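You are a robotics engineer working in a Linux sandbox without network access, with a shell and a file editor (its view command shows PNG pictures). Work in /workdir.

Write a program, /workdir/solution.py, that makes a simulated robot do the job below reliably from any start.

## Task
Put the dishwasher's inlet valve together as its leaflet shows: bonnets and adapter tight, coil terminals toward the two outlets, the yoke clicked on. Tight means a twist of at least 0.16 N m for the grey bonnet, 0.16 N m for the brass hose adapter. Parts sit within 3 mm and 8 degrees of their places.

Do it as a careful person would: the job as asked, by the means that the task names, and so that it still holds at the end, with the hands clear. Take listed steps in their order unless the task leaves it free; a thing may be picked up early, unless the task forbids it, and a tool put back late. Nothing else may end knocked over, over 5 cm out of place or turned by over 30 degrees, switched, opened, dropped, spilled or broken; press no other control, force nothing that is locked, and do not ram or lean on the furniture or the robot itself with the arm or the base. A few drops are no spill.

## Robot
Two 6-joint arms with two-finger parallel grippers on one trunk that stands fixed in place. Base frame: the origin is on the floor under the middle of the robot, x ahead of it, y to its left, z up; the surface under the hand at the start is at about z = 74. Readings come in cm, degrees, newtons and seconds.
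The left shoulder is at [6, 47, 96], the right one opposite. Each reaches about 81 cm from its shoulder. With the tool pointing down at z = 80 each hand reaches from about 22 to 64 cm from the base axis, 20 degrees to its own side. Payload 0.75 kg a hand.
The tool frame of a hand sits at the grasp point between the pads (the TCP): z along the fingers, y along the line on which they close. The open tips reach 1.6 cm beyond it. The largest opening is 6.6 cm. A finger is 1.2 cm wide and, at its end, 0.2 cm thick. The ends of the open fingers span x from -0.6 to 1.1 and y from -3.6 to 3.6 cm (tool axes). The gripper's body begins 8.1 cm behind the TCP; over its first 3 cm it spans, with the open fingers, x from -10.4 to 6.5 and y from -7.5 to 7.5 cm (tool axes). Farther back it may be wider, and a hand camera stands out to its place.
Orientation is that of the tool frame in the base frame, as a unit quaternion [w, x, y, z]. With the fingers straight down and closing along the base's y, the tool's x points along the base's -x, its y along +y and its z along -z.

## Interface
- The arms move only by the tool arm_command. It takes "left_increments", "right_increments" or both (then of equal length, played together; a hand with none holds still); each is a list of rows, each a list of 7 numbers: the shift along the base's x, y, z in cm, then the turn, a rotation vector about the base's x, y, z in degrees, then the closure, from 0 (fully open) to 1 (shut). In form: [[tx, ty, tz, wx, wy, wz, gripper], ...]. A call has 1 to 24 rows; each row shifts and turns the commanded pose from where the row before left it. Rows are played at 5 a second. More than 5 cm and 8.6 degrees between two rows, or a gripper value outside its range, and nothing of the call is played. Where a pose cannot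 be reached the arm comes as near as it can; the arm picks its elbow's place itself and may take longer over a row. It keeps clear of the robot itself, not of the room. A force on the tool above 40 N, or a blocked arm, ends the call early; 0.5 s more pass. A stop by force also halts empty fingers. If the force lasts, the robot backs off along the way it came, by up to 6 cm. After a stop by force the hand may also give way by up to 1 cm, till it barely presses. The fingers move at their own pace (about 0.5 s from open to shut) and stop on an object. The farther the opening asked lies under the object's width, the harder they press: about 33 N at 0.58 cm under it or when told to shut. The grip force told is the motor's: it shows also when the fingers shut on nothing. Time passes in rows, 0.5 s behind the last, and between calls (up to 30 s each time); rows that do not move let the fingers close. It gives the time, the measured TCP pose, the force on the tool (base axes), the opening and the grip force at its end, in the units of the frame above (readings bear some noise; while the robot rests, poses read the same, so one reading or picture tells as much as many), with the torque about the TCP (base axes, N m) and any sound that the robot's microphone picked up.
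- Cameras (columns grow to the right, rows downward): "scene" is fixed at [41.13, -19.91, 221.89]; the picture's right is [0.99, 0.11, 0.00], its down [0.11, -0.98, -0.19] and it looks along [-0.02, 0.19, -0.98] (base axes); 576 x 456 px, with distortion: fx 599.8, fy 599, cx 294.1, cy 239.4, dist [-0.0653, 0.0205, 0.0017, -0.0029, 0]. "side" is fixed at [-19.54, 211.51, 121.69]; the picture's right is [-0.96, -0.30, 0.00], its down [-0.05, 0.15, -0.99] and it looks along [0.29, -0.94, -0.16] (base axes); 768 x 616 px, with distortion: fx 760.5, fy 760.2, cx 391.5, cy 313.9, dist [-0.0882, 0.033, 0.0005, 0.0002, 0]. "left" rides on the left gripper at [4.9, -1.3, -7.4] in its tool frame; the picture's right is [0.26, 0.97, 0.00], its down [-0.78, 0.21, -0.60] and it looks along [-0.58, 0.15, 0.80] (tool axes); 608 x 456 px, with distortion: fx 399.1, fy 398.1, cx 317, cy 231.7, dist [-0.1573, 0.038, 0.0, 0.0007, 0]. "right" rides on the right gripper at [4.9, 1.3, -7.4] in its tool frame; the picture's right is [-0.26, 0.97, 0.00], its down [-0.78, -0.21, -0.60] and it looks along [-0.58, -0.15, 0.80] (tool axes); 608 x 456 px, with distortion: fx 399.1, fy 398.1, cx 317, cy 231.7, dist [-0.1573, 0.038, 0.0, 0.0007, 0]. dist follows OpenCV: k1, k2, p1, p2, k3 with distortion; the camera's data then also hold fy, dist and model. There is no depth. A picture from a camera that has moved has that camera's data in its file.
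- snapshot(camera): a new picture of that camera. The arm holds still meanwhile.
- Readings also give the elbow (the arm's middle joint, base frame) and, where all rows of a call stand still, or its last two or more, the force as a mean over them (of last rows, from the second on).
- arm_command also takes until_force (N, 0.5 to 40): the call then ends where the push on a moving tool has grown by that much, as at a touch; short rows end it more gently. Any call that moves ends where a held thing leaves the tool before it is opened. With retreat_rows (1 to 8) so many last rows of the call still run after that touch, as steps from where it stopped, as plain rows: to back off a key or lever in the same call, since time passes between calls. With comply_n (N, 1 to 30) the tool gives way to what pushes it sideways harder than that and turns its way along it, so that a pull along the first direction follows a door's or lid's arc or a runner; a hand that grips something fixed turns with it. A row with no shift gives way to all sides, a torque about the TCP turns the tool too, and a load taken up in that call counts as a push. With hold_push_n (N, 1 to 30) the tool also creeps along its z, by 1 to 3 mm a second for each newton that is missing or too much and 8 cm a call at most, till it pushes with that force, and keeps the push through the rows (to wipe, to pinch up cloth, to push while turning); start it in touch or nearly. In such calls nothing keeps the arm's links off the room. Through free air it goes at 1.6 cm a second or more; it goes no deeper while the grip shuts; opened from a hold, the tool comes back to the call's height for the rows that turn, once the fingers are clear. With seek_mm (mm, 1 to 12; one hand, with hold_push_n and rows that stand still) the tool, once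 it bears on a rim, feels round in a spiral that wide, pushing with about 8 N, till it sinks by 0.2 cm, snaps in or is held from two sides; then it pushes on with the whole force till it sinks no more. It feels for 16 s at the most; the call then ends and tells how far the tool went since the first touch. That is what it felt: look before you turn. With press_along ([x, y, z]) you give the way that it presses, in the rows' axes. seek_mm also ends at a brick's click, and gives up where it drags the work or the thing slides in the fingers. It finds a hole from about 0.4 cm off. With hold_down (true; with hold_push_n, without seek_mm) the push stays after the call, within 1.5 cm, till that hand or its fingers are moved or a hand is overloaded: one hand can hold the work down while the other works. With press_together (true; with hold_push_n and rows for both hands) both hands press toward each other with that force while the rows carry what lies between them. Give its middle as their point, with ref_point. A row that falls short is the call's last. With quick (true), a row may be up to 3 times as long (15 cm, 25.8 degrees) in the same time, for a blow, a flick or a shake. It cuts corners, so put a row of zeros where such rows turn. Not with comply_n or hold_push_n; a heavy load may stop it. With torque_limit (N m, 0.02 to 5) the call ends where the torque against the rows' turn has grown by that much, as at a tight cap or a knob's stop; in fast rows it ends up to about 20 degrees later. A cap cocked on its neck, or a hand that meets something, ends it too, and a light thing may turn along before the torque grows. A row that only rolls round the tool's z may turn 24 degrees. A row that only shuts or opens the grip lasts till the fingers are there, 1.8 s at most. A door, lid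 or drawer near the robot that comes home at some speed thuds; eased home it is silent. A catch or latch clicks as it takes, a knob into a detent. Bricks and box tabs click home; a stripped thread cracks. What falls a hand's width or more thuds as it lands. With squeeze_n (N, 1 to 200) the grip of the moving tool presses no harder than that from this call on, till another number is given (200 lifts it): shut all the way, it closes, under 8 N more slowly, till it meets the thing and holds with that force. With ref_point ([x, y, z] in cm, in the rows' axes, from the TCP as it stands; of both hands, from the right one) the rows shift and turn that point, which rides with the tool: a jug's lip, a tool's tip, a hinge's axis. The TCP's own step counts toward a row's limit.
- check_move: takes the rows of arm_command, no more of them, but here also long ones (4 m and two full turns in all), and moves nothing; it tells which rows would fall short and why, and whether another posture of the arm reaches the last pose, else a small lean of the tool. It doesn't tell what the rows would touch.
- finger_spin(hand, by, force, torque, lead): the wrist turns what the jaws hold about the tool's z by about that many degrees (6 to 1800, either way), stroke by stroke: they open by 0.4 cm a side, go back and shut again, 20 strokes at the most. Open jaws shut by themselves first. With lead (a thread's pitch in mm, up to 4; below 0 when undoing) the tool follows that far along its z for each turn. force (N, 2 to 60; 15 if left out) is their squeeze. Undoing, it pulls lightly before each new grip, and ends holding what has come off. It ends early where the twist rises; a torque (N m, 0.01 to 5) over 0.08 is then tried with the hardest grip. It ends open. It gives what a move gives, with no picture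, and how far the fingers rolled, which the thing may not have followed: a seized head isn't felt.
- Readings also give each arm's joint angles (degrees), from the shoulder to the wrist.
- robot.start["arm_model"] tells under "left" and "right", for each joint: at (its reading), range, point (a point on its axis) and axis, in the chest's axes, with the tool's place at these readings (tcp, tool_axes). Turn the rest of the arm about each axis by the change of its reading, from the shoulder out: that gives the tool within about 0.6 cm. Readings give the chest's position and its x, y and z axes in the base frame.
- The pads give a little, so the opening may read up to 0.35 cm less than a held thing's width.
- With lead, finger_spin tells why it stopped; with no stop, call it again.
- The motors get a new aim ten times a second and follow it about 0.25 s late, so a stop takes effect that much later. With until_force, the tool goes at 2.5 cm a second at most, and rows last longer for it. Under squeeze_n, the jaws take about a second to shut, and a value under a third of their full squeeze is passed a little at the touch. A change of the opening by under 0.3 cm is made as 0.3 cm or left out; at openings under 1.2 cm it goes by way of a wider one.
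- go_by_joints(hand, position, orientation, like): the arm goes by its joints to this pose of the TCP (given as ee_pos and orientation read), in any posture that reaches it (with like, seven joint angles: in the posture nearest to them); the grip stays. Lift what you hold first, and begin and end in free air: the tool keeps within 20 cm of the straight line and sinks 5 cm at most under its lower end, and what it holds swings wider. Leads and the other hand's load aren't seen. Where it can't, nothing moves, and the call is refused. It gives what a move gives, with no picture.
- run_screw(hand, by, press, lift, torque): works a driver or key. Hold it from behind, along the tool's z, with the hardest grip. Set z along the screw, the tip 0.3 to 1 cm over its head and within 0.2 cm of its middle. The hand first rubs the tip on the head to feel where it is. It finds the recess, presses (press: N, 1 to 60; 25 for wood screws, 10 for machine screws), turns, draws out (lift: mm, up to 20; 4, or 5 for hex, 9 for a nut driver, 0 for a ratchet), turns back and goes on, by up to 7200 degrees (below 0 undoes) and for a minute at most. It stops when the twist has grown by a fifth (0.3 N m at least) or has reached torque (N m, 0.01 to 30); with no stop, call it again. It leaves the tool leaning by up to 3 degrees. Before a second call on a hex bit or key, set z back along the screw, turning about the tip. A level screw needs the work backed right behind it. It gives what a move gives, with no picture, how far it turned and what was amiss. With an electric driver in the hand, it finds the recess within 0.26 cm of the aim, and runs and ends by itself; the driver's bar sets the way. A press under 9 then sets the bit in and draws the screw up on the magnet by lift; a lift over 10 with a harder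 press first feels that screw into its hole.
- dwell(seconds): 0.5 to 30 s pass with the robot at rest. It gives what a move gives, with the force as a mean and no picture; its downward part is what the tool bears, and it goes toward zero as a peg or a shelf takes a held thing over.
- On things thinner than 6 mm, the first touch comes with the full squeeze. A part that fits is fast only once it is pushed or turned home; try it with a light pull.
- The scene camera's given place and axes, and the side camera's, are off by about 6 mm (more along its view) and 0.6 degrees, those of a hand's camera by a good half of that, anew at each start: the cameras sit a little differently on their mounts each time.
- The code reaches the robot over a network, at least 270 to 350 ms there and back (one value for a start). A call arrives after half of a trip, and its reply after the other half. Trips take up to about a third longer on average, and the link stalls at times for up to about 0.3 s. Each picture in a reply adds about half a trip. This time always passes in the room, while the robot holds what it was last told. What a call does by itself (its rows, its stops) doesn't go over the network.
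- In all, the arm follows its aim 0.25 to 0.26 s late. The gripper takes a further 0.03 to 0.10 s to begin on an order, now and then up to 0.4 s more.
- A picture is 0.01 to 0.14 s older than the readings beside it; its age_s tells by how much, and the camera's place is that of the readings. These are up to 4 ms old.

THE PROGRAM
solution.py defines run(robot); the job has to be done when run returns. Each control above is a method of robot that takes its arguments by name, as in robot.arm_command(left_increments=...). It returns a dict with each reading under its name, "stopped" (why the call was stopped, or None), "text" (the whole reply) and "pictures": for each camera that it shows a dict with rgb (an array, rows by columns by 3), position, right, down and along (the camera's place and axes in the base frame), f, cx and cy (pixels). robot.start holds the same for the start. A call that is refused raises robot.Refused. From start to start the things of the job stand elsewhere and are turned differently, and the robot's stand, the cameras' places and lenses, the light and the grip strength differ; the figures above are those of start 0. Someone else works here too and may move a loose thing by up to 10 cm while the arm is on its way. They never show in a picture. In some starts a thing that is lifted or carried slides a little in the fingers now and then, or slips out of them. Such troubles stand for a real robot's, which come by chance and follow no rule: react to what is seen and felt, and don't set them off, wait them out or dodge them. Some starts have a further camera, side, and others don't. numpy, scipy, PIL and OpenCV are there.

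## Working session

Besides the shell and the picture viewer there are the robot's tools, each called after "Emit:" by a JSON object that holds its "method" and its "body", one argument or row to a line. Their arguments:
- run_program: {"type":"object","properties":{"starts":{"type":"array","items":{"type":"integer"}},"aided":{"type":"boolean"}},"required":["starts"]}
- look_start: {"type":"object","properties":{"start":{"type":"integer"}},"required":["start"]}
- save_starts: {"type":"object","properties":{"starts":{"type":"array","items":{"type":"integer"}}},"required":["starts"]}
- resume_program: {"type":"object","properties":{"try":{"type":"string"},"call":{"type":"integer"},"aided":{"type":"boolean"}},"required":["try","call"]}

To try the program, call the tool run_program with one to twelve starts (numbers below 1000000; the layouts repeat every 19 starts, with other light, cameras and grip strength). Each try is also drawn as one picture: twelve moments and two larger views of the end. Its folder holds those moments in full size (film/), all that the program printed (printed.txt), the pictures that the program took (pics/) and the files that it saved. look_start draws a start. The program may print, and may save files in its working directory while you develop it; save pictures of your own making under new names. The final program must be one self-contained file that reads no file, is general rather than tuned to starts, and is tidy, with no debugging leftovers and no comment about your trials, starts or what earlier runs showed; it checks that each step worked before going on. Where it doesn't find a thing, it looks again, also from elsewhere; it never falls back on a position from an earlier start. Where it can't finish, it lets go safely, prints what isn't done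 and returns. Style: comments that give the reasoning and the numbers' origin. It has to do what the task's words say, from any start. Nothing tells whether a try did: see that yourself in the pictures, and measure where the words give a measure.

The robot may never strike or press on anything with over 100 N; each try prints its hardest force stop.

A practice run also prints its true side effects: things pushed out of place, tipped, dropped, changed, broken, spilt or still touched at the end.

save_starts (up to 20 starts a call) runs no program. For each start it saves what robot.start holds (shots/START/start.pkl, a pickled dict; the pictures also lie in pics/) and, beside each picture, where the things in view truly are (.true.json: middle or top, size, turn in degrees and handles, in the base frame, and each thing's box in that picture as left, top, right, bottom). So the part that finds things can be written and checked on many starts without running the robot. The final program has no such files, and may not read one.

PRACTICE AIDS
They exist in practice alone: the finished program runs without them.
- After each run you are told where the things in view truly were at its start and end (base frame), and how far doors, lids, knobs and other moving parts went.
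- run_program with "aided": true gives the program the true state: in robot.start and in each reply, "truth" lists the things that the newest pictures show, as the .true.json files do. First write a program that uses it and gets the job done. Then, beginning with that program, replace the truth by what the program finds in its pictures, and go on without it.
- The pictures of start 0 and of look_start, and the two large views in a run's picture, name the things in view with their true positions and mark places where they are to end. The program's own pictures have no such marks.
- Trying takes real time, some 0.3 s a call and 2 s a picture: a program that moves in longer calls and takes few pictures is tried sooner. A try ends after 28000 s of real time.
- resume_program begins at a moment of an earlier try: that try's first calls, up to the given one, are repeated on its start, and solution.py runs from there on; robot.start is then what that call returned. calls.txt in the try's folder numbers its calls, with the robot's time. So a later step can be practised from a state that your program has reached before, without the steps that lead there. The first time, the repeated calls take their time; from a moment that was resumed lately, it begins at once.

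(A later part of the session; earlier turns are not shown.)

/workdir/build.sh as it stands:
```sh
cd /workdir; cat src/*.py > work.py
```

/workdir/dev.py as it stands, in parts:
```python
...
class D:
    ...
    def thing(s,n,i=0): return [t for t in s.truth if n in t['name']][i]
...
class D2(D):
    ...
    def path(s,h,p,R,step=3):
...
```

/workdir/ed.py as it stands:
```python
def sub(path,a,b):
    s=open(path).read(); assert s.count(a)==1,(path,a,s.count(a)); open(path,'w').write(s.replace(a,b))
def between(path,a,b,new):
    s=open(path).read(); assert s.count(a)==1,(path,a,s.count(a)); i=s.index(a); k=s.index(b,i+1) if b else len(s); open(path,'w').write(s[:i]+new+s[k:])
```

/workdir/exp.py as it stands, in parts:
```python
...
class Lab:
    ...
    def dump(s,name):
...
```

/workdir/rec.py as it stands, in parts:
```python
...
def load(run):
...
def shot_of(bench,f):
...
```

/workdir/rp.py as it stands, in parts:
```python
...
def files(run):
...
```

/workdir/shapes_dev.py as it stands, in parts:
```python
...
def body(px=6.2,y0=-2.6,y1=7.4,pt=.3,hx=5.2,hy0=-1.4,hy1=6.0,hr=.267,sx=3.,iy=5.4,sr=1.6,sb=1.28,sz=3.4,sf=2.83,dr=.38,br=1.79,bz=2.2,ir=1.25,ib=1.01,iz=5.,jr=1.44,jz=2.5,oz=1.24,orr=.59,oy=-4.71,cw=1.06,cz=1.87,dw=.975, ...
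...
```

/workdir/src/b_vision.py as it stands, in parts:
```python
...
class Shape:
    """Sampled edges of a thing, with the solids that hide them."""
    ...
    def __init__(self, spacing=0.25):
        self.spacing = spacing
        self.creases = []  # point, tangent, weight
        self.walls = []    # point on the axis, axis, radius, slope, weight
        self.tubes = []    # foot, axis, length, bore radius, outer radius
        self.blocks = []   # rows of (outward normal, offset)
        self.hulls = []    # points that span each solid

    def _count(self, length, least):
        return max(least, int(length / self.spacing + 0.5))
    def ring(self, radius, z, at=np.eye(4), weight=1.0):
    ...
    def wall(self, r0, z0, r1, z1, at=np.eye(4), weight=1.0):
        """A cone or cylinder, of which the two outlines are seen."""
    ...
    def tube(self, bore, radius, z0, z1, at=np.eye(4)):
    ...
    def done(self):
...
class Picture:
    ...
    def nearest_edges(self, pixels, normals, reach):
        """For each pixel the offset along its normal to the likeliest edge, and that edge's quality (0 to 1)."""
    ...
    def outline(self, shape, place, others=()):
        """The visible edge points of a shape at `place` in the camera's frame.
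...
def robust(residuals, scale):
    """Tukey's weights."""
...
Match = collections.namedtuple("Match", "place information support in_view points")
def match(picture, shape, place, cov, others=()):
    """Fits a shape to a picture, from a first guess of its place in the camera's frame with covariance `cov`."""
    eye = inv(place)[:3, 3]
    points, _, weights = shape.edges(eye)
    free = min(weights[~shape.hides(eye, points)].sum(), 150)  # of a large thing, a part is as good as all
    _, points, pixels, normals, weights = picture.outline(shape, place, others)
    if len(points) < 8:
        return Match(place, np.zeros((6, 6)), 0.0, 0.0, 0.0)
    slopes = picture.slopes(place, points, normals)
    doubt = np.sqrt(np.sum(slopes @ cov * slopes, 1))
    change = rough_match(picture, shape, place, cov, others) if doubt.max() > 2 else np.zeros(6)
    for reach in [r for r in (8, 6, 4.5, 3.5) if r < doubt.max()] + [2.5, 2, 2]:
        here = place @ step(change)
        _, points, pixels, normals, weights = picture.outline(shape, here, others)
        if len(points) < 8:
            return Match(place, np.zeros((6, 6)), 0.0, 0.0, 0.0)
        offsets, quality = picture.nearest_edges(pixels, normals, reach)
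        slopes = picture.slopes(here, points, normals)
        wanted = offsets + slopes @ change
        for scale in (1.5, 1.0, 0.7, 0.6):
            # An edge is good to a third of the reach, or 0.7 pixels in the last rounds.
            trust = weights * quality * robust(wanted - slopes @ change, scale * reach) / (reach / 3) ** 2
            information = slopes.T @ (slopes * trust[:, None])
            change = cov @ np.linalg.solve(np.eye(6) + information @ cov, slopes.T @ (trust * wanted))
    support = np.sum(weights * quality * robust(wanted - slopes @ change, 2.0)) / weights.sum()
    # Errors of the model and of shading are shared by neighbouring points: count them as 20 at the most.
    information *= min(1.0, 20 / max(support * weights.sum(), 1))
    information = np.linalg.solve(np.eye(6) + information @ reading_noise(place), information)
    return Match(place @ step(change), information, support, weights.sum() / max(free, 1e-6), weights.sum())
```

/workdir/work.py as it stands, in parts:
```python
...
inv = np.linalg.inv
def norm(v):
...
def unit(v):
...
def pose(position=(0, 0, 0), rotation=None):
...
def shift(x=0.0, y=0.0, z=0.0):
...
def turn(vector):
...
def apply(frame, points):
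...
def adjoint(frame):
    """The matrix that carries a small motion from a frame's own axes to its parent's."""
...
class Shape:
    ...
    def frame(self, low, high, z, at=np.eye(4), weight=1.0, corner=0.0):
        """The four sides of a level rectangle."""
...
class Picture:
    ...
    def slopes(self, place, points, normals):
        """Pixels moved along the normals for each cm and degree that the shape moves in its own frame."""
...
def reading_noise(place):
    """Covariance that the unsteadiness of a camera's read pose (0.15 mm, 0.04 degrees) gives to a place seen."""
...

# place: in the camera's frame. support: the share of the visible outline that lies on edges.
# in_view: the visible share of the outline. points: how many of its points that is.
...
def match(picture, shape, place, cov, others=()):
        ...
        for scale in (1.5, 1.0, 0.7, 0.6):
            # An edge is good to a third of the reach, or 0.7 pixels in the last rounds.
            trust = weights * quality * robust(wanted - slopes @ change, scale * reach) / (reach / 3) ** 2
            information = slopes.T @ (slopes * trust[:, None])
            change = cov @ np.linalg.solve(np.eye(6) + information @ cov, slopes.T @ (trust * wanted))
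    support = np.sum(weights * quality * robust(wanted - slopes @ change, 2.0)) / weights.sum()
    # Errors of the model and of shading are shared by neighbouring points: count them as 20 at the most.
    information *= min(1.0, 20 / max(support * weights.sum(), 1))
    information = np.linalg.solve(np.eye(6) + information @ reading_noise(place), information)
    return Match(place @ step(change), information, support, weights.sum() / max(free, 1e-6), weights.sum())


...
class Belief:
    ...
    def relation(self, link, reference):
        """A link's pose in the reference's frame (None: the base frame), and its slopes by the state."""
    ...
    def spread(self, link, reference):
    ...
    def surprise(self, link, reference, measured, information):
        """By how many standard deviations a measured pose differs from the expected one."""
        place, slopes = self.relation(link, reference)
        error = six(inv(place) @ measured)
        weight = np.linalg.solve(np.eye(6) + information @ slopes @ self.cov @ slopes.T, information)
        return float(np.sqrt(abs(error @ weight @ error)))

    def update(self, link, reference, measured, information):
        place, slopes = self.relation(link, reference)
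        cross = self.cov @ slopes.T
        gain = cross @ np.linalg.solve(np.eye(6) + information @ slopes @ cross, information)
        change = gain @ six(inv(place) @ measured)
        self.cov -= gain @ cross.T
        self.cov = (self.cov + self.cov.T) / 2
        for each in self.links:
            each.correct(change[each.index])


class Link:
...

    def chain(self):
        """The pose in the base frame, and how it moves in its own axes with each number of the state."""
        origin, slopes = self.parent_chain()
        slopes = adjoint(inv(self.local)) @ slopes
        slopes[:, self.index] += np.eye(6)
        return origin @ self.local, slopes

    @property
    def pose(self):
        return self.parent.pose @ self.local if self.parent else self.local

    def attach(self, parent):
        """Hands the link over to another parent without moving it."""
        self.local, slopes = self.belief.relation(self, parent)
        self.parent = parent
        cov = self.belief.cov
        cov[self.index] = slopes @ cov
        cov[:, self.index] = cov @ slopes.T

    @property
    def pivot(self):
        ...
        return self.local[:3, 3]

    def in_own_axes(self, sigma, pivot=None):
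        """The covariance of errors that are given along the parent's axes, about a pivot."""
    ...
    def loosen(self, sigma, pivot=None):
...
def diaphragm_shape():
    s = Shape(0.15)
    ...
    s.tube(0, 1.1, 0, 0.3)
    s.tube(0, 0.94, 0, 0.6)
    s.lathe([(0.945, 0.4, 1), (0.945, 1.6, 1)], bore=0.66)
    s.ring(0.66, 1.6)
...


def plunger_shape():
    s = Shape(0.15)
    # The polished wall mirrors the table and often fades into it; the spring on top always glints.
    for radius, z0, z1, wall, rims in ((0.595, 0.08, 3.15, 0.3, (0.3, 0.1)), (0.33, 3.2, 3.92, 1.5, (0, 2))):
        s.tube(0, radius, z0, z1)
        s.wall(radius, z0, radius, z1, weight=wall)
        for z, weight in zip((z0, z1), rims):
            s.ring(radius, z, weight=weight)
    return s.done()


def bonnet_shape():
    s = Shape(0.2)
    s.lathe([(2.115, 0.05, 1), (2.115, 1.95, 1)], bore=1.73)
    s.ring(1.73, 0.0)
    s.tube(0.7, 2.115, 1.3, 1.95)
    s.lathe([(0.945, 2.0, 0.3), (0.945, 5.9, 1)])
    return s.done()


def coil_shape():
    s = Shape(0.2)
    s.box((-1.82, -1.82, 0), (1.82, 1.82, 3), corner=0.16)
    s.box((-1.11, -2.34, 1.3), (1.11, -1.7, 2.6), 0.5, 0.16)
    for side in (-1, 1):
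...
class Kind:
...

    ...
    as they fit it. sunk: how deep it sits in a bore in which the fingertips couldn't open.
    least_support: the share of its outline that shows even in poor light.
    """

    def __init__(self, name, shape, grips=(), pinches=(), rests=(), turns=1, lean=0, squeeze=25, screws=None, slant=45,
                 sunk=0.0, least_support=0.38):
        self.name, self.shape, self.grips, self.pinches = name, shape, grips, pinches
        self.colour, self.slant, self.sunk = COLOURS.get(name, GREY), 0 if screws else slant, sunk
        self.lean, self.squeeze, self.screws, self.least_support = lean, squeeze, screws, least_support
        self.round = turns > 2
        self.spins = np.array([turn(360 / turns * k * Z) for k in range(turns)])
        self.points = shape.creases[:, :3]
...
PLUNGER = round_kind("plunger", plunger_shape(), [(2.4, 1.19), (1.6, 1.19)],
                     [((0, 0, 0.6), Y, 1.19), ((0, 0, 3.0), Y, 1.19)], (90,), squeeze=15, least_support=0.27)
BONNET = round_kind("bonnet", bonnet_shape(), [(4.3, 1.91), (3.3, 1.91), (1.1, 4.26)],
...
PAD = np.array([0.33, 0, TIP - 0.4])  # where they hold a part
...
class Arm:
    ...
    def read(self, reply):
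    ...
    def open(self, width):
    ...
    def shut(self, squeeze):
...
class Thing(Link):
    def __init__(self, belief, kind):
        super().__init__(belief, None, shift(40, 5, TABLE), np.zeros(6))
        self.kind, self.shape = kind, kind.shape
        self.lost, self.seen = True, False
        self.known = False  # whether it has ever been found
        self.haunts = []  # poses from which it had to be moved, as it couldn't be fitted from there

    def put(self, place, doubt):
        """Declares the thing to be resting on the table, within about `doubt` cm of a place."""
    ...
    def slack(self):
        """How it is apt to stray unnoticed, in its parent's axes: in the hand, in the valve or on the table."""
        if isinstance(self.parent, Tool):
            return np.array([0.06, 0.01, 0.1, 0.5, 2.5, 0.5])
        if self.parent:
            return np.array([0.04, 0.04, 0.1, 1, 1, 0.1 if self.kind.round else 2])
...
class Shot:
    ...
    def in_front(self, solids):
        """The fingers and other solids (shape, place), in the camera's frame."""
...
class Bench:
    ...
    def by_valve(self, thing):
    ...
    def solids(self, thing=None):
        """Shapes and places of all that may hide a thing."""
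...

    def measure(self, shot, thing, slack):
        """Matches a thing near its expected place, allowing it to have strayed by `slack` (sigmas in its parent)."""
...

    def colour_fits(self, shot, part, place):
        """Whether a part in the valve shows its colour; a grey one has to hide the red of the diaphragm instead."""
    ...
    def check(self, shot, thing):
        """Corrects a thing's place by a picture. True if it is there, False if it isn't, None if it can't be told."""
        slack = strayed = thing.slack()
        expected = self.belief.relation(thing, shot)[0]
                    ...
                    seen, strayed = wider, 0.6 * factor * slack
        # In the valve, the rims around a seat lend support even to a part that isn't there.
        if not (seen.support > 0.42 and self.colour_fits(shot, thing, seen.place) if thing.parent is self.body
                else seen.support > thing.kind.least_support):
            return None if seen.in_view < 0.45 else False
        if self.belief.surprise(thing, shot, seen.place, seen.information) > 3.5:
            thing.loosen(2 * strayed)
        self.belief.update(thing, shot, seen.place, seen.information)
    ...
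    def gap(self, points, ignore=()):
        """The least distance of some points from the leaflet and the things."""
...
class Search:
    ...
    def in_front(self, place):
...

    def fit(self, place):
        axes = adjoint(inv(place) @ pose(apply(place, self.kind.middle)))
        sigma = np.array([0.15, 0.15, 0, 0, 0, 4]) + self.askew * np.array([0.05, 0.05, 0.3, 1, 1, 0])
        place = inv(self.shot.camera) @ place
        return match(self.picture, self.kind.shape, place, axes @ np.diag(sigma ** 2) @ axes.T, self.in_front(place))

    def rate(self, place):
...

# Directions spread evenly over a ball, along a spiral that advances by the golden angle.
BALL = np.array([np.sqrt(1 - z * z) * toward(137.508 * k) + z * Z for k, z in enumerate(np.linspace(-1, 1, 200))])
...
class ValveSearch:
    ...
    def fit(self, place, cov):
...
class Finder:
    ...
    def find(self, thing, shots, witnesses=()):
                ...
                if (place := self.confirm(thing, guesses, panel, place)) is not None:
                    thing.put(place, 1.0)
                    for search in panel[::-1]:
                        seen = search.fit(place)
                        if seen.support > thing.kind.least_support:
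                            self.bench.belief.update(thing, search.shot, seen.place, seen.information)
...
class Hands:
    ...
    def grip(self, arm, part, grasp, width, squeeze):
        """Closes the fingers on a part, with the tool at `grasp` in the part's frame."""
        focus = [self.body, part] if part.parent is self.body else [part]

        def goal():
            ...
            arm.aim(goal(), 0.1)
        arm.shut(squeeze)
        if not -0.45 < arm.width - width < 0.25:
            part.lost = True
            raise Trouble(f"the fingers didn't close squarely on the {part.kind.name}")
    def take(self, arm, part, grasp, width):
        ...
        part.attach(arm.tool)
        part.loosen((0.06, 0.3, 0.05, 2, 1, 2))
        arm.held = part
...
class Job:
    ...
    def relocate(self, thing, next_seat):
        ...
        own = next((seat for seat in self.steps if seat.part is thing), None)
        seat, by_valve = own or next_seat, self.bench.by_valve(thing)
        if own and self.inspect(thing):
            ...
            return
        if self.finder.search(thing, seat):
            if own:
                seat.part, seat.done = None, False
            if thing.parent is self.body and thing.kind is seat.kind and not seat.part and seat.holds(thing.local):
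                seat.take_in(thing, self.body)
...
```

```bash
cd /workdir; cp -r src /tmp/src_bak9; python3 - <<'E'
from ed import *
sub('src/b_vision.py',"""        self.hulls = []    # points that span each solid
""","""        self.hulls = []    # points that span each solid
        self.vague = 0     # so many of the first creases tell that it is there, but not just where
""")
sub('src/b_vision.py',"""        _, points, pixels, normals, weights = picture.outline(shape, here, others)
        if len(points) < 8:
            return Match(place, np.zeros((6, 6)), 0.0, 0.0, 0.0)
        offsets, quality = picture.nearest_edges(pixels, normals, reach)
""","""        numbers, points, pixels, normals, weights = picture.outline(shape, here, others)
        if len(points) < 8:
            return Match(place, np.zeros((6, 6)), 0.0, 0.0, 0.0)
        offsets, quality = picture.nearest_edges(pixels, normals, reach)
        worth = weights * quality * (numbers >= shape.vague)
""")
sub('src/b_vision.py',"trust = weights * quality * robust(wanted","trust = worth * robust(wanted")
E
sh build.sh
cat > px.py <<'E'
"""one plunger shape for standing, lying and held"""
from rec import *
import multiprocessing as mp, os, re
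def shp(wf=2,wl=1,wh=.4,wt=.5,ws=1.2,wst=1,wv=0,R=.6,z0=.1,z1=3.3,Rt=.56,r=.335,zt=3.92):
    s=Shape(.15)
    if wv:
        for z in (3.45,3.6,3.75): s.ring(r,z,weight=wv)
        s.vague=len(s.creases)
    s.tube(0,Rt,z0,z1); s.wall(R,z0,R,1.6,weight=wl); s.wall(R,1.6,R,z1,weight=wh); s.ring(R,z0,weight=wf); s.ring(Rt,z1,weight=wt)
    s.tube(0,r,z1+.05,zt); s.wall(r,z1+.05,r,zt,weight=ws); s.ring(r,zt,weight=wst); return s.done()
V=dict(old=PLUNGER.shape,s2=shp(),s2v=shp(wv=1),u=shp(1.5,.6,.4,.4,1.2,1,1),u2=shp(1,.5,.3,.3,1.2,1.5,1),u3=shp(.6,.4,.3,.2,1.5,2,.7))
def sup(s,b,shape,pl,sig,t):
    ax=adjoint(inv(pl)@pose(apply(pl,PLUNGER.middle))); cov=ax@np.diag(np.square(sig))@ax.T
    return match(s.picture,shape,inv(s.camera)@pl,cov,s.in_front(b.solids(t)))
def lying(row):
    cv2.setNumThreads(1); run,n,st,i,_,files=row
    job=pickle.loads(st); b=job.bench; t=b.things[i]; shots=[shot_of(b,f) for f in files[-3:]]; t.lost=True
    flip=pose(PLUNGER.middle)@turn(180*np.round(unit(t.pose[2,:3]*[1,1,0]),3))@pose(-PLUNGER.middle)
    wrong=run=='044_start32' or run=='052_start67' or (run=='052_start44' and n==1021)
    poses=(t.pose@flip,t.pose) if wrong else (t.pose,t.pose@flip)
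    return run,n,{k:[np.mean([sup(s,b,shape,pl,[.25,.25,.03,.5,.5,4],t).support for s in shots]) for pl in poses] for k,shape in V.items()}
if __name__=='__main__':
    with mp.Pool(2) as p:
        for run,n,r in p.map(lying,pickle.load(open('pu.pkl','rb'))): print(run,n,*(f'{k} {a:.2f}/{b:.2f}' for k,(a,b) in r.items()))
E
time python3 px.py; grep -n "plunger" runs/052_start69/log.txt | head -50
```

```text
044_start32 613 old 0.28/0.39 s2 0.28/0.19 s2v 0.25/0.17 u 0.24/0.17 u2 0.22/0.22 u3 0.23/0.28
044_start32 644 old 0.47/0.62 s2 0.43/0.35 s2v 0.45/0.29 u 0.44/0.32 u2 0.43/0.39 u3 0.43/0.48
044_start32 664 old 0.45/0.62 s2 0.40/0.43 s2v 0.38/0.45 u 0.37/0.47 u2 0.39/0.50 u3 0.40/0.56
044_start32 688 old 0.45/0.52 s2 0.39/0.31 s2v 0.39/0.29 u 0.37/0.29 u2 0.37/0.33 u3 0.36/0.36
044_start36 589 old 0.54/0.52 s2 0.56/0.41 s2v 0.51/0.40 u 0.48/0.38 u2 0.46/0.38 u3 0.46/0.41
044_start36 717 old 0.60/0.44 s2 0.59/0.40 s2v 0.57/0.35 u 0.55/0.34 u2 0.53/0.31 u3 0.58/0.32
044_start42 515 old 0.56/0.51 s2 0.56/0.35 s2v 0.53/0.30 u 0.52/0.32 u2 0.51/0.33 u3 0.52/0.38
044_start43 963 old 0.57/0.46 s2 0.55/0.32 s2v 0.54/0.29 u 0.52/0.28 u2 0.53/0.30 u3 0.54/0.34
052_start44 1021 old 0.49/0.53 s2 0.61/0.34 s2v 0.53/0.34 u 0.50/0.31 u2 0.47/0.35 u3 0.46/0.41
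052_start65 774 old 0.62/0.46 s2 0.48/0.41 s2v 0.47/0.33 u 0.46/0.32 u2 0.47/0.33 u3 0.51/0.36
052_start67 415 old 0.45/0.49 s2 0.50/0.34 s2v 0.44/0.31 u 0.41/0.32 u2 0.40/0.33 u3 0.40/0.39
052_start67 434 old 0.46/0.46 s2 0.42/0.30 s2v 0.41/0.29 u 0.39/0.29 u2 0.35/0.28 u3 0.40/0.38
052_start67 455 old 0.48/0.55 s2 0.41/0.35 s2v 0.42/0.31 u 0.43/0.32 u2 0.40/0.33 u3 0.43/0.39
052_start67 475 old 0.46/0.42 s2 0.31/0.33 s2v 0.35/0.27 u 0.35/0.26 u2 0.36/0.31 u3 0.38/0.37
9: [89] find plunger block True [56.7  25.72 74.83] err[ -4.  -13.8   0.1] tilt 0/0
13: [109] find plunger True [60.84  5.66 76.  ] err[-10.6 -14.4   0. ] tilt 0/0
14: [118] find plunger True [50.45 -7.1  75.98] err[-12.6 -13.   -0.2] tilt 0/0
240: [413] to grip plunger right at [50.38 -7.05 75.97] tilt 15 pitch 15
241:  [417] plunger False s0.25v1.00 s0.33v1.00 d [0. 0. 0.] err[-13.2 -12.5  -0.3] tilt 0/0
242:!! [417] Setback: the plunger isn't where it should be.
243: [417] to relocate plunger [50.38 -7.05 75.97]
247: [521] find plunger False [50.38 -7.05 75.97] err[-13.2 -12.5  -0.3] tilt 0/0
248: [521] VALVE search plunger False 0.32   true [-13.82  17.92   2.  ] t0 y-31 body[41.3, 13.1] 169.0
249: [536] find plunger True [50.18 -6.87 75.98] err[-15.2 -10.7  -0.2] tilt 0/0
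250: [536] relocated plunger lost=False [50.18 -6.87 75.98] err[-15.2 -10.7  -0.2] tilt 0/0
251: [536] to grip plunger right at [50.18 -6.87 75.98] tilt 15 pitch 15
252:  [539] plunger True s0.27v1.00 s0.30v0.99 d [-1.3 -0.4 -0.1] err[-16.6 -11.1  -0.2] tilt 0/0
254:  [542] plunger True s0.32v1.00 s0.31v1.00 d [-0.8 -0.8 -0.2] err[-17.4 -11.9  -0.4] tilt 0/0
256:  [544] plunger True s0.34v1.00 s0.37v1.00 d [ 0.3  0.2 -0.1] err[-17.  -11.7  -0.6] tilt 1/0
259: [546] gripped plunger right tilt 15 pitch 15 w 1.08/1.19 at [50.   -7.04 77.45] q [42. 56. 56.  1. 54. 12.]
260:  [548] plunger True s0.52v0.97 s0.54v0.98 s0.51v0.95 d [1.  0.4 2.5] err[-16.  -11.5   1.8] tilt 2/1
262:  [550] plunger True s0.57v0.97 s0.64v0.97 s0.50v0.94 d [ 0.3  0.2 -1.5] err[-13.4  -8.    0.5] tilt 2/2
264:  [554] plunger True s0.61v0.98 s0.64v0.95 s0.48v1.00 d [0.3 0.2 1. ] err[-13.5  -8.2   1.5] tilt 1/4
266:  [560] plunger False s0.25v1.00 s0.27v1.00 d [0. 0. 0.] err[-12.9  -6.9   0. ] tilt 0/0
267:!! [560] Setback: the plunger isn't where it should be.
268: [560] to relocate plunger [34.92  2.01 76.  ]
269: [565] find plunger True [35.04  1.64 75.98] err[-11.6 -10.6  -0.2] tilt 0/0
270: [565] relocated plunger lost=False [35.04  1.64 75.98] err[-11.6 -10.6  -0.2] tilt 0/0
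271: [565] to grip plunger left at [35.04  1.64 75.98] tilt 0 pitch 0
272:  [569] plunger True s0.65v1.00 d [-0.7  1.8 -0.1] err[-12.3  -8.9  -0.3] tilt 0/0
274:  [574] plunger True s0.58v1.00 s0.55v1.00 d [ 0.  -0.3  0.2] err[-12.3  -9.2  -0.1] tilt 0/0
277: [576] gripped plunger left tilt 0 pitch 0 w 1.08/1.19 at [34.84  1.79 77.4 ] q [-59.  50.  68.   6.  60.  37.]
278:  [578] plunger True s0.62v0.95 d [-0.2  0.7  0.6] err[-12.8  -9.9   0.2] tilt 0/0
281:  [581] plunger True s0.66v0.95 d [-0.2  0.1  0.1] err[ -9.  -10.7  -0. ] tilt 0/1
284:  [587] plunger True s0.67v0.95 d [-0.1  0.1  0. ] err[ -9.2 -11.4  -0.5] tilt 0/0
287:  [590] plunger True s0.59v0.89 s0.63v0.96 s0.63v0.96 d [ 0.   0.  -0.3] err[-10.  -10.8  -1.2] tilt 0/0
290:  [593] plunger True s0.81v0.97 d [-0.2  0.1 -0.5] err[ -9.8 -10.   -0.2] tilt 1/0
291:== [593] t=1775 done plunger [-3.   -0.    3.55] true [-3.01  0.05  5.6 ] t0 y40 body[41.3, 13.1] 169.0
292: [593] to grip plunger left at [60.77  5.68 76.  ] tilt 30 pitch 30
293:  [597] plunger True s0.82v1.00 d [ 0.5  0.  -0.1] err[-10.9 -14.2  -0.1] tilt 0/0
295:  [600] plunger True s0.71v1.00 d [-0.  -0.1  0. ] err[-10.9 -14.2  -0.1] tilt 0/0
298: [602] gripped plunger left tilt 30 pitch 30 w 1.08/1.19 at [59.87  6.24 77.6 ] q [-41.  63.  47.  20.  40. 153.]
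299:  [604] plunger True s0.85v0.95 d [0.3 0.1 0.2] err[-11.6 -13.6  -0.2] tilt 0/1
301:  [608] plunger True s0.81v0.95 d [-0.  -0.   0.2] err[-8.1 -8.4 -0.2] tilt 1/0
303:  [611] plunger True s0.84v0.94 d [ 0.1 -0.   0.1] err[-8.3 -9.5  0.3] tilt 0/1
305:  [617] plunger True s0.56v1.00 s0.64v1.00 d [-0.4 -2.2 -0. ] err[ -8.  -11.3  -0. ] tilt 0/0
307: [617] to grip plunger left at [34.9  23.77 76.  ] tilt 0 pitch 0
308:  [620] plunger True s0.69v1.00 d [ 0.4  2.3 -0.1] err[-7.6 -8.9 -0.1] tilt 1/0
310:  [624] plunger True s0.65v1.00 d [0.1 0.  0.1] err[-7.5 -8.9 -0. ] tilt 1/0
313: [626] gripped plunger left tilt 1 pitch 0 w 1.08/1.19 at [35.32 23.86 77.45] q [-40.  25. 117.   8.  35.   2.]
314:  [628] plunger True s0.64v0.95 d [ 0.6 -0.5 -1. ] err[-6.9 -8.5 -1.4] tilt 1/1
317:  [630] plunger True s0.61v0.96 s0.64v0.96 s0.70v0.96 d [-0.   0.1  0.2] err[-9.2 -9.5 -0.4] tilt 1/1
320:  [635] plunger True s0.63v0.96 d [ 0.   0.  -0.1] err[-9.8 -9.1 -1.2] tilt 1/0
323:  [638] plunger True s0.63v0.96 d [-0.   0.   0.1] err[-9.  -9.2 -0.8] tilt 1/0
real	0m7.967s
user	0m13.660s
sys	0m0.152s
```

```bash
cd /workdir; cp /tmp/src_bak9/b_vision.py src/b_vision.py; sh build.sh
cat > py.py <<'E'
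"""standing plungers: support of shapes where one is, and where none is"""
from px import *
V=dict(old=PLUNGER.shape,s2=shp(),m=shp(1.2,.6,.35,.3,1.3,1.3),u3=shp(.8,.5,.3,.2,1.5,1.5))
def one(run):
    cv2.setNumThreads(1); L=open(f'runs/{run}/log.txt').read().split('\n'); A=load(run); S={x[1]:x[2] for x in A if x[0]=='state'}; F=rp.files(run); out=[]
    RP={x[1]:x for x in A if x[0]=='reply'}
    def shot(b,c):
        s=shot_of(b,F[c]); s.width=next(RP[k][4][s.arm.name+'_gripper_width'] for k in range(c,0,-1) if s.arm.name+'_gripper_width' in RP[k][4]); return s
    for i,l in enumerate(L):
        m=re.match(r' \[(\d+)\] to grip plunger',l)
        if m and int(m[1]) in S:
            try: job=pickle.loads(S[int(m[1])])
            except Exception: continue
            b=job.bench; at=np.array(l.split('at [')[1].split(']')[0].split(),float); t=min(b.things,key=lambda t:norm(t.middle-at))
            if t.parent is not None or t.pose[2,2]<.9: continue
            for k in L[i+1:i+6]:
                if 'gripped' in k or '!!' in k: break
                mm=re.match(r'  \[(\d+)\] plunger (True|False).*err\[(.*)\]',k)
                if mm and int(mm[1]) in F:
                    e=np.array(mm[3].split(),float); s=shot(b,int(mm[1])); sig=[.2,.2,.04,.6,.6,.1]
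                    there=norm(e)<35
                    out.append(('table' if there else 'gone',run,int(mm[1]),{k:sup(s,b,sh,t.pose,sig,t).support for k,sh in V.items()}))
                    for d in ((2,0),(-2,0),(0,2)):
                        r={k:sup(s,b,sh,shift(*d)@t.pose,[.5,.5,.1,2,2,.1],None) for k,sh in V.items()}
                        if r['old'].in_view>.5: out.append(('empty',run,int(mm[1]),{k:x.support for k,x in r.items()}))
        m=re.match(r'== \[(\d+)\] .* done (plunger|diaphragm)',l)
        if m and int(m[1]) in S and int(m[1]) in F:
            try: job=pickle.loads(S[int(m[1])])
            except Exception: continue
            b=job.bench; s=shot(b,int(m[1])); seat=[x for x in job.steps if x.done and x.kind.name==m[2]][-1]; t=seat.part
            pl=t.pose if m[2]=='plunger' else b.body.pose@shift(*seat.at,3.6)
            out.append(('seat' if m[2]=='plunger' else 'noseat',run,int(m[1]),{k:sup(s,b,sh,pl,[.08,.08,.12,1.5,1.5,.1],t if m[2]=='plunger' else None).support for k,sh in V.items()}))
    return out
if __name__=='__main__':
    runs=sorted(r for r in os.listdir('runs') if r[:3] in('050','052','044') and os.path.exists(f'runs/{r}/log.txt'))
    with mp.Pool(2) as p: R=sum(p.map(one,runs),[])
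    pickle.dump(R,open('py.pkl','wb'))
    for tag in ('table','gone','empty','seat','noseat'):
        rows=[r for r in R if r[0]==tag]
        for k in V: print(tag,len(rows),'%-4s'%k,np.percentile([r[3][k] for r in rows],[0,2,10,50,90,98,100]) if rows else '')
    for r in R:
        if r[0] in('table','seat') and min(r[3].values())<.36: print(r[:3],{k:round(v,2) for k,v in r[3].items()})
E
time python3 py.py
```

```text
table 246 old  [0.2  0.3  0.44 0.59 0.74 0.81 0.89]
table 246 s2   [0.11 0.19 0.32 0.45 0.63 0.74 0.78]
table 246 m    [0.14 0.22 0.34 0.49 0.66 0.76 0.81]
table 246 u3   [0.16 0.22 0.38 0.52 0.68 0.78 0.84]
gone 0 old  
gone 0 s2   
gone 0 m    
gone 0 u3   
empty 690 old  [0.   0.09 0.18 0.5  0.69 0.77 0.9 ]
empty 690 s2   [0.   0.02 0.1  0.36 0.6  0.75 0.88]
empty 690 m    [0.   0.04 0.13 0.41 0.62 0.75 0.88]
empty 690 u3   [0.   0.06 0.15 0.44 0.63 0.75 0.84]
seat 60 old  [0.58 0.58 0.62 0.69 0.79 0.84 0.87]
seat 60 s2   [0.5  0.54 0.58 0.68 0.75 0.78 0.83]
seat 60 m    [0.49 0.55 0.6  0.68 0.75 0.79 0.81]
seat 60 u3   [0.49 0.57 0.6  0.68 0.77 0.81 0.81]
noseat 78 old  [0.03 0.03 0.12 0.23 0.43 0.73 0.8 ]
noseat 78 s2   [0.08 0.1  0.2  0.28 0.49 0.63 0.68]
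noseat 78 m    [0.05 0.06 0.16 0.25 0.45 0.64 0.71]
noseat 78 u3   [0.04 0.05 0.14 0.26 0.44 0.67 0.75]
('table', '044_start36', 392) {'old': np.float64(0.45), 's2': np.float64(0.21), 'm': np.float64(0.28), 'u3': np.float64(0.33)}
('table', '044_start36', 396) {'old': np.float64(0.49), 's2': np.float64(0.24), 'm': np.float64(0.32), 'u3': np.float64(0.38)}
('table', '044_start36', 398) {'old': np.float64(0.47), 's2': np.float64(0.2), 'm': np.float64(0.25), 'u3': np.float64(0.3)}
('table', '044_start36', 543) {'old': np.float64(0.39), 's2': np.float64(0.2), 'm': np.float64(0.27), 'u3': np.float64(0.31)}
('table', '044_start36', 547) {'old': np.float64(0.37), 's2': np.float64(0.17), 'm': np.float64(0.21), 'u3': np.float64(0.27)}
('table', '044_start40', 386) {'old': np.float64(0.43), 's2': np.float64(0.28), 'm': np.float64(0.35), 'u3': np.float64(0.42)}
('table', '044_start40', 391) {'old': np.float64(0.66), 's2': np.float64(0.35), 'm': np.float64(0.44), 'u3': np.float64(0.51)}
('table', '044_start40', 429) {'old': np.float64(0.62), 's2': np.float64(0.35), 'm': np.float64(0.43), 'u3': np.float64(0.49)}
('table', '044_start42', 491) {'old': np.float64(0.38), 's2': np.float64(0.23), 'm': np.float64(0.22), 'u3': np.float64(0.27)}
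('table', '044_start42', 495) {'old': np.float64(0.41), 's2': np.float64(0.43), 'm': np.float64(0.33), 'u3': np.float64(0.28)}
('table', '044_start42', 499) {'old': np.float64(0.38), 's2': np.float64(0.34), 'm': np.float64(0.32), 'u3': np.float64(0.21)}
('table', '044_start43', 527) {'old': np.float64(0.44), 's2': np.float64(0.32), 'm': np.float64(0.35), 'u3': np.float64(0.37)}
('table', '044_start43', 570) {'old': np.float64(0.44), 's2': np.float64(0.35), 'm': np.float64(0.36), 'u3': np.float64(0.37)}
('table', '044_start43', 638) {'old': np.float64(0.5), 's2': np.float64(0.33), 'm': np.float64(0.38), 'u3': np.float64(0.42)}
('table', '044_start43', 807) {'old': np.float64(0.54), 's2': np.float64(0.34), 'm': np.float64(0.38), 'u3': np.float64(0.41)}
('table', '044_start43', 950) {'old': np.float64(0.21), 's2': np.float64(0.13), 'm': np.float64(0.17), 'u3': np.float64(0.21)}
('table', '044_start43', 1047) {'old': np.float64(0.54), 's2': np.float64(0.33), 'm': np.float64(0.38), 'u3': np.float64(0.41)}
('table', '050_start45', 399) {'old': np.float64(0.4), 's2': np.float64(0.28), 'm': np.float64(0.32), 'u3': np.float64(0.35)}
('table', '050_start45', 421) {'old': np.float64(0.47), 's2': np.float64(0.32), 'm': np.float64(0.34), 'u3': np.float64(0.41)}
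('table', '050_start56', 482) {'old': np.float64(0.49), 's2': np.float64(0.31), 'm': np.float64(0.37), 'u3': np.float64(0.42)}
('table', '050_start58', 438) {'old': np.float64(0.64), 's2': np.float64(0.34), 'm': np.float64(0.43), 'u3': np.float64(0.51)}
('table', '050_start59', 348) {'old': np.float64(0.49), 's2': np.float64(0.31), 'm': np.float64(0.36), 'u3': np.float64(0.38)}
('table', '050_start59', 352) {'old': np.float64(0.55), 's2': np.float64(0.32), 'm': np.float64(0.36), 'u3': np.float64(0.42)}
('table', '050_start60', 541) {'old': np.float64(0.44), 's2': np.float64(0.28), 'm': np.float64(0.32), 'u3': np.float64(0.36)}
('table', '052_start44', 491) {'old': np.float64(0.45), 's2': np.float64(0.34), 'm': np.float64(0.38), 'u3': np.float64(0.4)}
('table', '052_start44', 960) {'old': np.float64(0.45), 's2': np.float64(0.35), 'm': np.float64(0.38), 'u3': np.float64(0.41)}
('table', '052_start44', 1099) {'old': np.float64(0.25), 's2': np.float64(0.24), 'm': np.float64(0.24), 'u3': np.float64(0.22)}
('table', '052_start44', 1102) {'old': np.float64(0.25), 's2': np.float64(0.23), 'm': np.float64(0.21), 'u3': np.float64(0.19)}
('table', '052_start45', 435) {'old': np.float64(0.42), 's2': np.float64(0.29), 'm': np.float64(0.33), 'u3': np.float64(0.37)}
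('table', '052_start45', 462) {'old': np.float64(0.5), 's2': np.float64(0.35), 'm': np.float64(0.39), 'u3': np.float64(0.41)}
('table', '052_start45', 466) {'old': np.float64(0.53), 's2': np.float64(0.32), 'm': np.float64(0.38), 'u3': np.float64(0.43)}
('table', '052_start45', 468) {'old': np.float64(0.56), 's2': np.float64(0.29), 'm': np.float64(0.39), 'u3': np.float64(0.44)}
('table', '052_start63', 491) {'old': np.float64(0.44), 's2': np.float64(0.33), 'm': np.float64(0.34), 'u3': np.float64(0.38)}
('table', '052_start63', 517) {'old': np.float64(0.54), 's2': np.float64(0.33), 'm': np.float64(0.36), 'u3': np.float64(0.39)}
('table', '052_start63', 527) {'old': np.float64(0.5), 's2': np.float64(0.28), 'm': np.float64(0.34), 'u3': np.float64(0.38)}
('table', '052_start67', 399) {'old': np.float64(0.31), 's2': np.float64(0.38), 'm': np.float64(0.32), 'u3': np.float64(0.31)}
('table', '052_start68', 700) {'old': np.float64(0.49), 's2': np.float64(0.34), 'm': np.float64(0.39), 'u3': np.float64(0.43)}
('table', '052_start68', 747) {'old': np.float64(0.48), 's2': np.float64(0.35), 'm': np.float64(0.38), 'u3': np.float64(0.4)}
('table', '052_start68', 749) {'old': np.float64(0.36), 's2': np.float64(0.32), 'm': np.float64(0.31), 'u3': np.float64(0.34)}
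('table', '052_start69', 417) {'old': np.float64(0.2), 's2': np.float64(0.11), 'm': np.float64(0.14), 'u3': np.float64(0.16)}
('table', '052_start69', 539) {'old': np.float64(0.27), 's2': np.float64(0.16), 'm': np.float64(0.2), 'u3': np.float64(0.21)}
('table', '052_start69', 542) {'old': np.float64(0.31), 's2': np.float64(0.17), 'm': np.float64(0.22), 'u3': np.float64(0.24)}
('table', '052_start69', 544) {'old': np.float64(0.34), 's2': np.float64(0.19), 'm': np.float64(0.26), 'u3': np.float64(0.3)}
('table', '052_start70', 468) {'old': np.float64(0.45), 's2': np.float64(0.23), 'm': np.float64(0.3), 'u3': np.float64(0.34)}
('table', '052_start70', 471) {'old': np.float64(0.48), 's2': np.float64(0.27), 'm': np.float64(0.33), 'u3': np.float64(0.38)}
('table', '052_start70', 473) {'old': np.float64(0.44), 's2': np.float64(0.25), 'm': np.float64(0.31), 'u3': np.float64(0.35)}
real	1m3.922s
user	2m1.774s
sys	0m1.226s
```

```bash
cd /workdir; python3 - <<'E'
from ed import *
P='src/e_parts.py'
sub(P,"    s.tube(0, 0.94, 0, 0.6)\n","    s.tube(0, 0.94, 0, 0.8)\n")
between(P,"def plunger_shape():","def bonnet_shape():",'''def plunger_shape():
    s = Shape(0.15)
    # The polished wall mirrors the table and often fades into it; the spring on top always glints.
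    for radius, z0, z1, wall, rims in ((0.595, 0.08, 3.15, 0.3, (0.3, 0.1)), (0.33, 3.2, 3.92, 1.5, (0, 2))):
        s.tube(0, radius, z0, z1)
        s.wall(radius, z0, radius, z1, weight=wall)
        for z, weight in zip((z0, z1), rims):
            s.ring(radius, z, weight=weight)
    return s.done()


def loose_plunger_shape():
    """In the hand or on its side, a plunger shows its foot best; each turn of the spring would pass for the top."""
    s = Shape(0.15)
    s.tube(0, 0.56, 0.1, 3.3)
    s.tube(0, 0.335, 3.35, 3.92)
    for radius, z0, z1, weight in ((0.6, 0.1, 1.6, 1), (0.6, 1.6, 3.3, 0.4), (0.335, 3.35, 3.92, 1.2)):
        s.wall(radius, z0, radius, z1, weight=weight)
    for radius, z, weight in ((0.6, 0.1, 2), (0.56, 3.3, 0.5), (0.335, 3.92, 1)):
        s.ring(radius, z, weight=weight)
    return s.done()


''')
print(open(P).read().count('def bonnet_shape'))
sub(P,'''    least_support: the share of its outline that shows even in poor light.
''','''    least_support: the share of its outline that shows even in poor light. loose_shape: how a polished part shows
    in the hand or on its side.
''')
sub(P,'''                 sunk=0.0, least_support=0.38):
''','''                 sunk=0.0, least_support=0.38, loose_shape=None):
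''')
sub(P,'''        self.round = turns > 2
''','''        self.round, self.polished, self.loose_shape = turns > 2, loose_shape is not None, loose_shape or shape
''')
sub(P,'''(90,), squeeze=15, least_support=0.27)''','''(90,),
                     squeeze=15, least_support=0.27, loose_shape=loose_plunger_shape())''')
G='src/g_bench.py'
sub(G,'''        self.kind, self.shape = kind, kind.shape
        self.lost, self.seen = True, False
        self.known = False  # whether it has ever been found
''','''        self.kind, self.lost, self.seen = kind, True, False
        self.known = False  # whether it has ever been found
        self.faint = False  # whether it was found just where it had been missed, so that a miss means nothing
''')
sub(G,'''        if isinstance(self.parent, Tool):
            return np.array([0.06, 0.01, 0.1, 0.5, 2.5, 0.5])
''','''        if self.held:
            return np.array([0.08, 0.01, 0.1, 0.5, 1.5, 0.5] if self.kind.polished else [0.06, 0.01, 0.1, 0.5, 2.5, 0.5])
''')
sub(G,'''    @property
    def pivot(self):
        return PAD if isinstance(self.parent, Tool) else apply(self.local, self.kind.middle)
''','''    @property
    def held(self):
        return isinstance(self.parent, Tool)

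    @property
    def shape(self):
        return self.kind.loose_shape if self.held or not self.parent and self.local[2, 2] < 0.9 else self.kind.shape

    @property
    def pivot(self):
        return PAD if self.held else apply(self.local, self.kind.middle)
''')
between(G,"    def measure(self, shot, thing, slack):","    def colour_fits(",'''    def measure(self, shot, thing, slack, slid=0.0):
        """Matches a thing near its expected place, or `slid` cm from there along its parent's z.

        It may have strayed by `slack` (sigmas in its parent).
        """
        place = self.belief.relation(thing, shot)[0]
        cov = 2 * self.belief.spread(thing, shot) + thing.in_own_axes(slack) + reading_noise(place)
        place = place @ pose(slid * thing.local[2, :3])
        return match(shot.picture, thing.shape, place, cov, shot.in_front(self.solids(thing)))

    def measure_widely(self, shot, thing, near):
        """A match farther afield that is clearly better than the near one, and its distance in slacks; or None."""
        expected, tries = self.belief.relation(thing, shot)[0], [(5, 0)]
        if thing is shot.arm.held:
            # It can't be mistaken for anything else. Most often it has slid along the fingers.
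            tries += [(14, 0), *((1.5, slid) for slid in (-1.05, -0.7, -0.35, 0.35, 0.7, 1.05, 1.4))]
        best = (near.support, None)
        for factor, slid in tries:
            seen = self.measure(shot, thing, factor * thing.slack(), slid)
            # Among many places one may fit by chance, so a long jump takes stronger evidence.
            short = slid or factor == 5 and norm((seen.place - expected)[:3, 3]) < 0.85
            merit = seen.support - (0.12 + 0.04 * thing.kind.polished if short else 0.25)
            if merit > best[0] and (thing is self.body
                                    or self.gap(apply(shot.camera @ seen.place, thing.kind.points), [thing]) > -0.25):
                best = (merit, (seen, max(0.6 * factor, 3)))
        return best[1]

''')
between(G,"        slack = strayed = thing.slack()","        # In the valve, the rims",'''        seen, strayed = self.measure(shot, thing, thing.slack()), 1
        if seen.in_view < 0.2:
            return None
        if seen.support < 0.62 and (farther := self.measure_widely(shot, thing, seen)):
            seen, strayed = farther
        elif thing.kind.polished and thing.held:
            # Its wall fades by a varying breadth, so its size in the picture doesn't tell how far away it is.
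            ray = np.r_[unit(thing.kind.middle - inv(seen.place)[:3, 3]), 0, 0, 0]
            seen = seen._replace(information=blunted(seen.information, np.outer(ray, ray)))
''')
sub(G,"return None if seen.in_view < 0.45 else False","return None if seen.in_view < 0.45 or thing.faint else False")
sub(G,"thing.loosen(2 * strayed)","thing.loosen(2 * strayed * thing.slack())")
B='src/b_vision.py'
sub(B,'''# place: in the camera's frame.''','''def blunted(information, noise):
    """What is left of a measurement's information once noise of a given covariance is added."""
    return np.linalg.solve(np.eye(6) + information @ noise, information)


# place: in the camera's frame.''')
sub(B,"information = np.linalg.solve(np.eye(6) + information @ reading_noise(place), information)","information = blunted(information, reading_noise(place))")
sub('src/c_belief.py','''        weight = np.linalg.solve(np.eye(6) + information @ slopes @ self.cov @ slopes.T, information)
        return float(np.sqrt(abs(error @ weight @ error)))''','''        return float(np.sqrt(abs(error @ blunted(information, slopes @ self.cov @ slopes.T) @ error)))''')
sub('src/c_belief.py',"gain = cross @ np.linalg.solve(np.eye(6) + information @ slopes @ cross, information)","gain = cross @ blunted(information, slopes @ cross)")
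H='src/h_find.py'
sub(H,'''    def fit(self, place):
        axes''','''    def fit(self, place, shape=None):
        axes''')
sub(H,'''        return match(self.picture, self.kind.shape, place, axes @ np.diag(sigma ** 2) @ axes.T, self.in_front(place))
''','''        cov = axes @ np.diag(sigma ** 2) @ axes.T
        return match(self.picture, shape or self.kind.shape, place, cov, self.in_front(place))
''')
sub(H,'''# Directions spread evenly''','''def right_way_round(kind, place, searches):
    """A polished part on its side looks much the same from end to end; its foot tells which way it lies."""
    middle = pose(apply(place, kind.middle))
    guesses = [middle @ turn(yaw * Z) @ inv(middle) @ place @ shift(z=along)
               for yaw in (0, 180) for along in (-0.6, -0.3, 0, 0.3, 0.6)]
    return max(guesses, key=lambda guess: sum(search.fit(guess, kind.loose_shape).support for search in searches))


# Directions spread evenly''')
sub(H,'''                    thing.put(place, 1.0)
                    for search in panel[::-1]:
                        seen = search.fit(place)
''','''                    if thing.kind.polished and place[2, 2] < 0.9:
                        place = right_way_round(thing.kind, place, panel)
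                    thing.put(place, 1.0)
                    for search in panel[::-1]:
                        seen = search.fit(place, thing.shape)
''')
J='src/j_job.py'
sub(J,'''        focus = [self.body, part] if part.parent is self.body else [part]
''','''        focus = [self.body, part] if part.parent is self.body else [part]
''')
sub(J,'''        arm.shut(squeeze)
        if not -0.45''','''        arm.shut(squeeze)
        part.faint = False
        if not -0.45''')
sub(J,"part.loosen((0.06, 0.3, 0.05, 2, 1, 2))","part.loosen((0.11 if part.kind.polished else 0.06, 0.3, 0.05, 2, 1, 2))")
K='src/k_run.py'
sub(K,"seat, by_valve = own or next_seat, self.bench.by_valve(thing)","seat, by_valve, missed_at = own or next_seat, self.bench.by_valve(thing), thing.middle")
sub(K,'''        if self.finder.search(thing, seat):
            if own:
''','''        if self.finder.search(thing, seat):
            thing.faint = thing.kind.polished and not thing.parent and norm(thing.middle - missed_at) < 0.8
            if own:
''')
E
sh build.sh; awk 'length>120' work.py; cat ed.py; sed -n '/def measure(/,/def expect/p' work.py; grep -n "isinstance\|\.shape = " work.py
```

```text
1
            return np.array([0.08, 0.01, 0.1, 0.5, 1.5, 0.5] if self.kind.polished else [0.06, 0.01, 0.1, 0.5, 2.5, 0.5])
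def sub(path,a,b):
    s=open(path).read(); assert s.count(a)==1,(path,a,s.count(a)); open(path,'w').write(s.replace(a,b))
def between(path,a,b,new):
    s=open(path).read(); assert s.count(a)==1,(path,a,s.count(a)); i=s.index(a); k=s.index(b,i+1) if b else len(s); open(path,'w').write(s[:i]+new+s[k:])
    def measure(self, shot, thing, slack, slid=0.0):
        """Matches a thing near its expected place, or `slid` cm from there along its parent's z.

        It may have strayed by `slack` (sigmas in its parent).
        """
        place = self.belief.relation(thing, shot)[0]
        cov = 2 * self.belief.spread(thing, shot) + thing.in_own_axes(slack) + reading_noise(place)
        place = place @ pose(slid * thing.local[2, :3])
        return match(shot.picture, thing.shape, place, cov, shot.in_front(self.solids(thing)))

    def measure_widely(self, shot, thing, near):
        """A match farther afield that is clearly better than the near one, and its distance in slacks; or None."""
        expected, tries = self.belief.relation(thing, shot)[0], [(5, 0)]
        if thing is shot.arm.held:
            # It can't be mistaken for anything else. Most often it has slid along the fingers.
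            tries += [(14, 0), *((1.5, slid) for slid in (-1.05, -0.7, -0.35, 0.35, 0.7, 1.05, 1.4))]
        best = (near.support, None)
        for factor, slid in tries:
            seen = self.measure(shot, thing, factor * thing.slack(), slid)
            # Among many places one may fit by chance, so a long jump takes stronger evidence.
            short = slid or factor == 5 and norm((seen.place - expected)[:3, 3]) < 0.85
            merit = seen.support - (0.12 + 0.04 * thing.kind.polished if short else 0.25)
            if merit > best[0] and (thing is self.body
                                    or self.gap(apply(shot.camera @ seen.place, thing.kind.points), [thing]) > -0.25):
                best = (merit, (seen, max(0.6 * factor, 3)))
        return best[1]

    def colour_fits(self, shot, part, place):
        """Whether a part in the valve shows its colour; a grey one has to hide the red of the diaphragm instead."""
        grey = part.kind.colour is GREY
        painted = shot.picture.painted(DIAPHRAGM.colour if grey else part.kind.colour)
        share = shot.picture.share(painted, part.kind, place, shot.in_front(self.solids(part)))
        return share < 0.25 if grey else share > 0.3  # steel mirrors a little red, and glare bleaches up to half

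    def check(self, shot, thing):
        """Corrects a thing's place by a picture. True if it is there, False if it isn't, None if it can't be told."""
        seen, strayed = self.measure(shot, thing, thing.slack()), 1
        if seen.in_view < 0.2:
            return None
        if seen.support < 0.62 and (farther := self.measure_widely(shot, thing, seen)):
            seen, strayed = farther
        elif thing.kind.polished and thing.held:
            # Its wall fades by a varying breadth, so its size in the picture doesn't tell how far away it is.
            ray = np.r_[unit(thing.kind.middle - inv(seen.place)[:3, 3]), 0, 0, 0]
            seen = seen._replace(information=blunted(seen.information, np.outer(ray, ray)))
        # In the valve, the rims around a seat lend support even to a part that isn't there.
        if not (seen.support > 0.42 and self.colour_fits(shot, thing, seen.place) if thing.parent is self.body
                else seen.support > thing.kind.least_support):
            return None if seen.in_view < 0.45 or thing.faint else False
        if self.belief.surprise(thing, shot, seen.place, seen.information) > 3.5:
            thing.loosen(2 * strayed * thing.slack())
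        self.belief.update(thing, shot, seen.place, seen.information)
        thing.seen = True
        return True

    def expect(self, shot, *focus):
1234:        return isinstance(self.parent, Tool)
```

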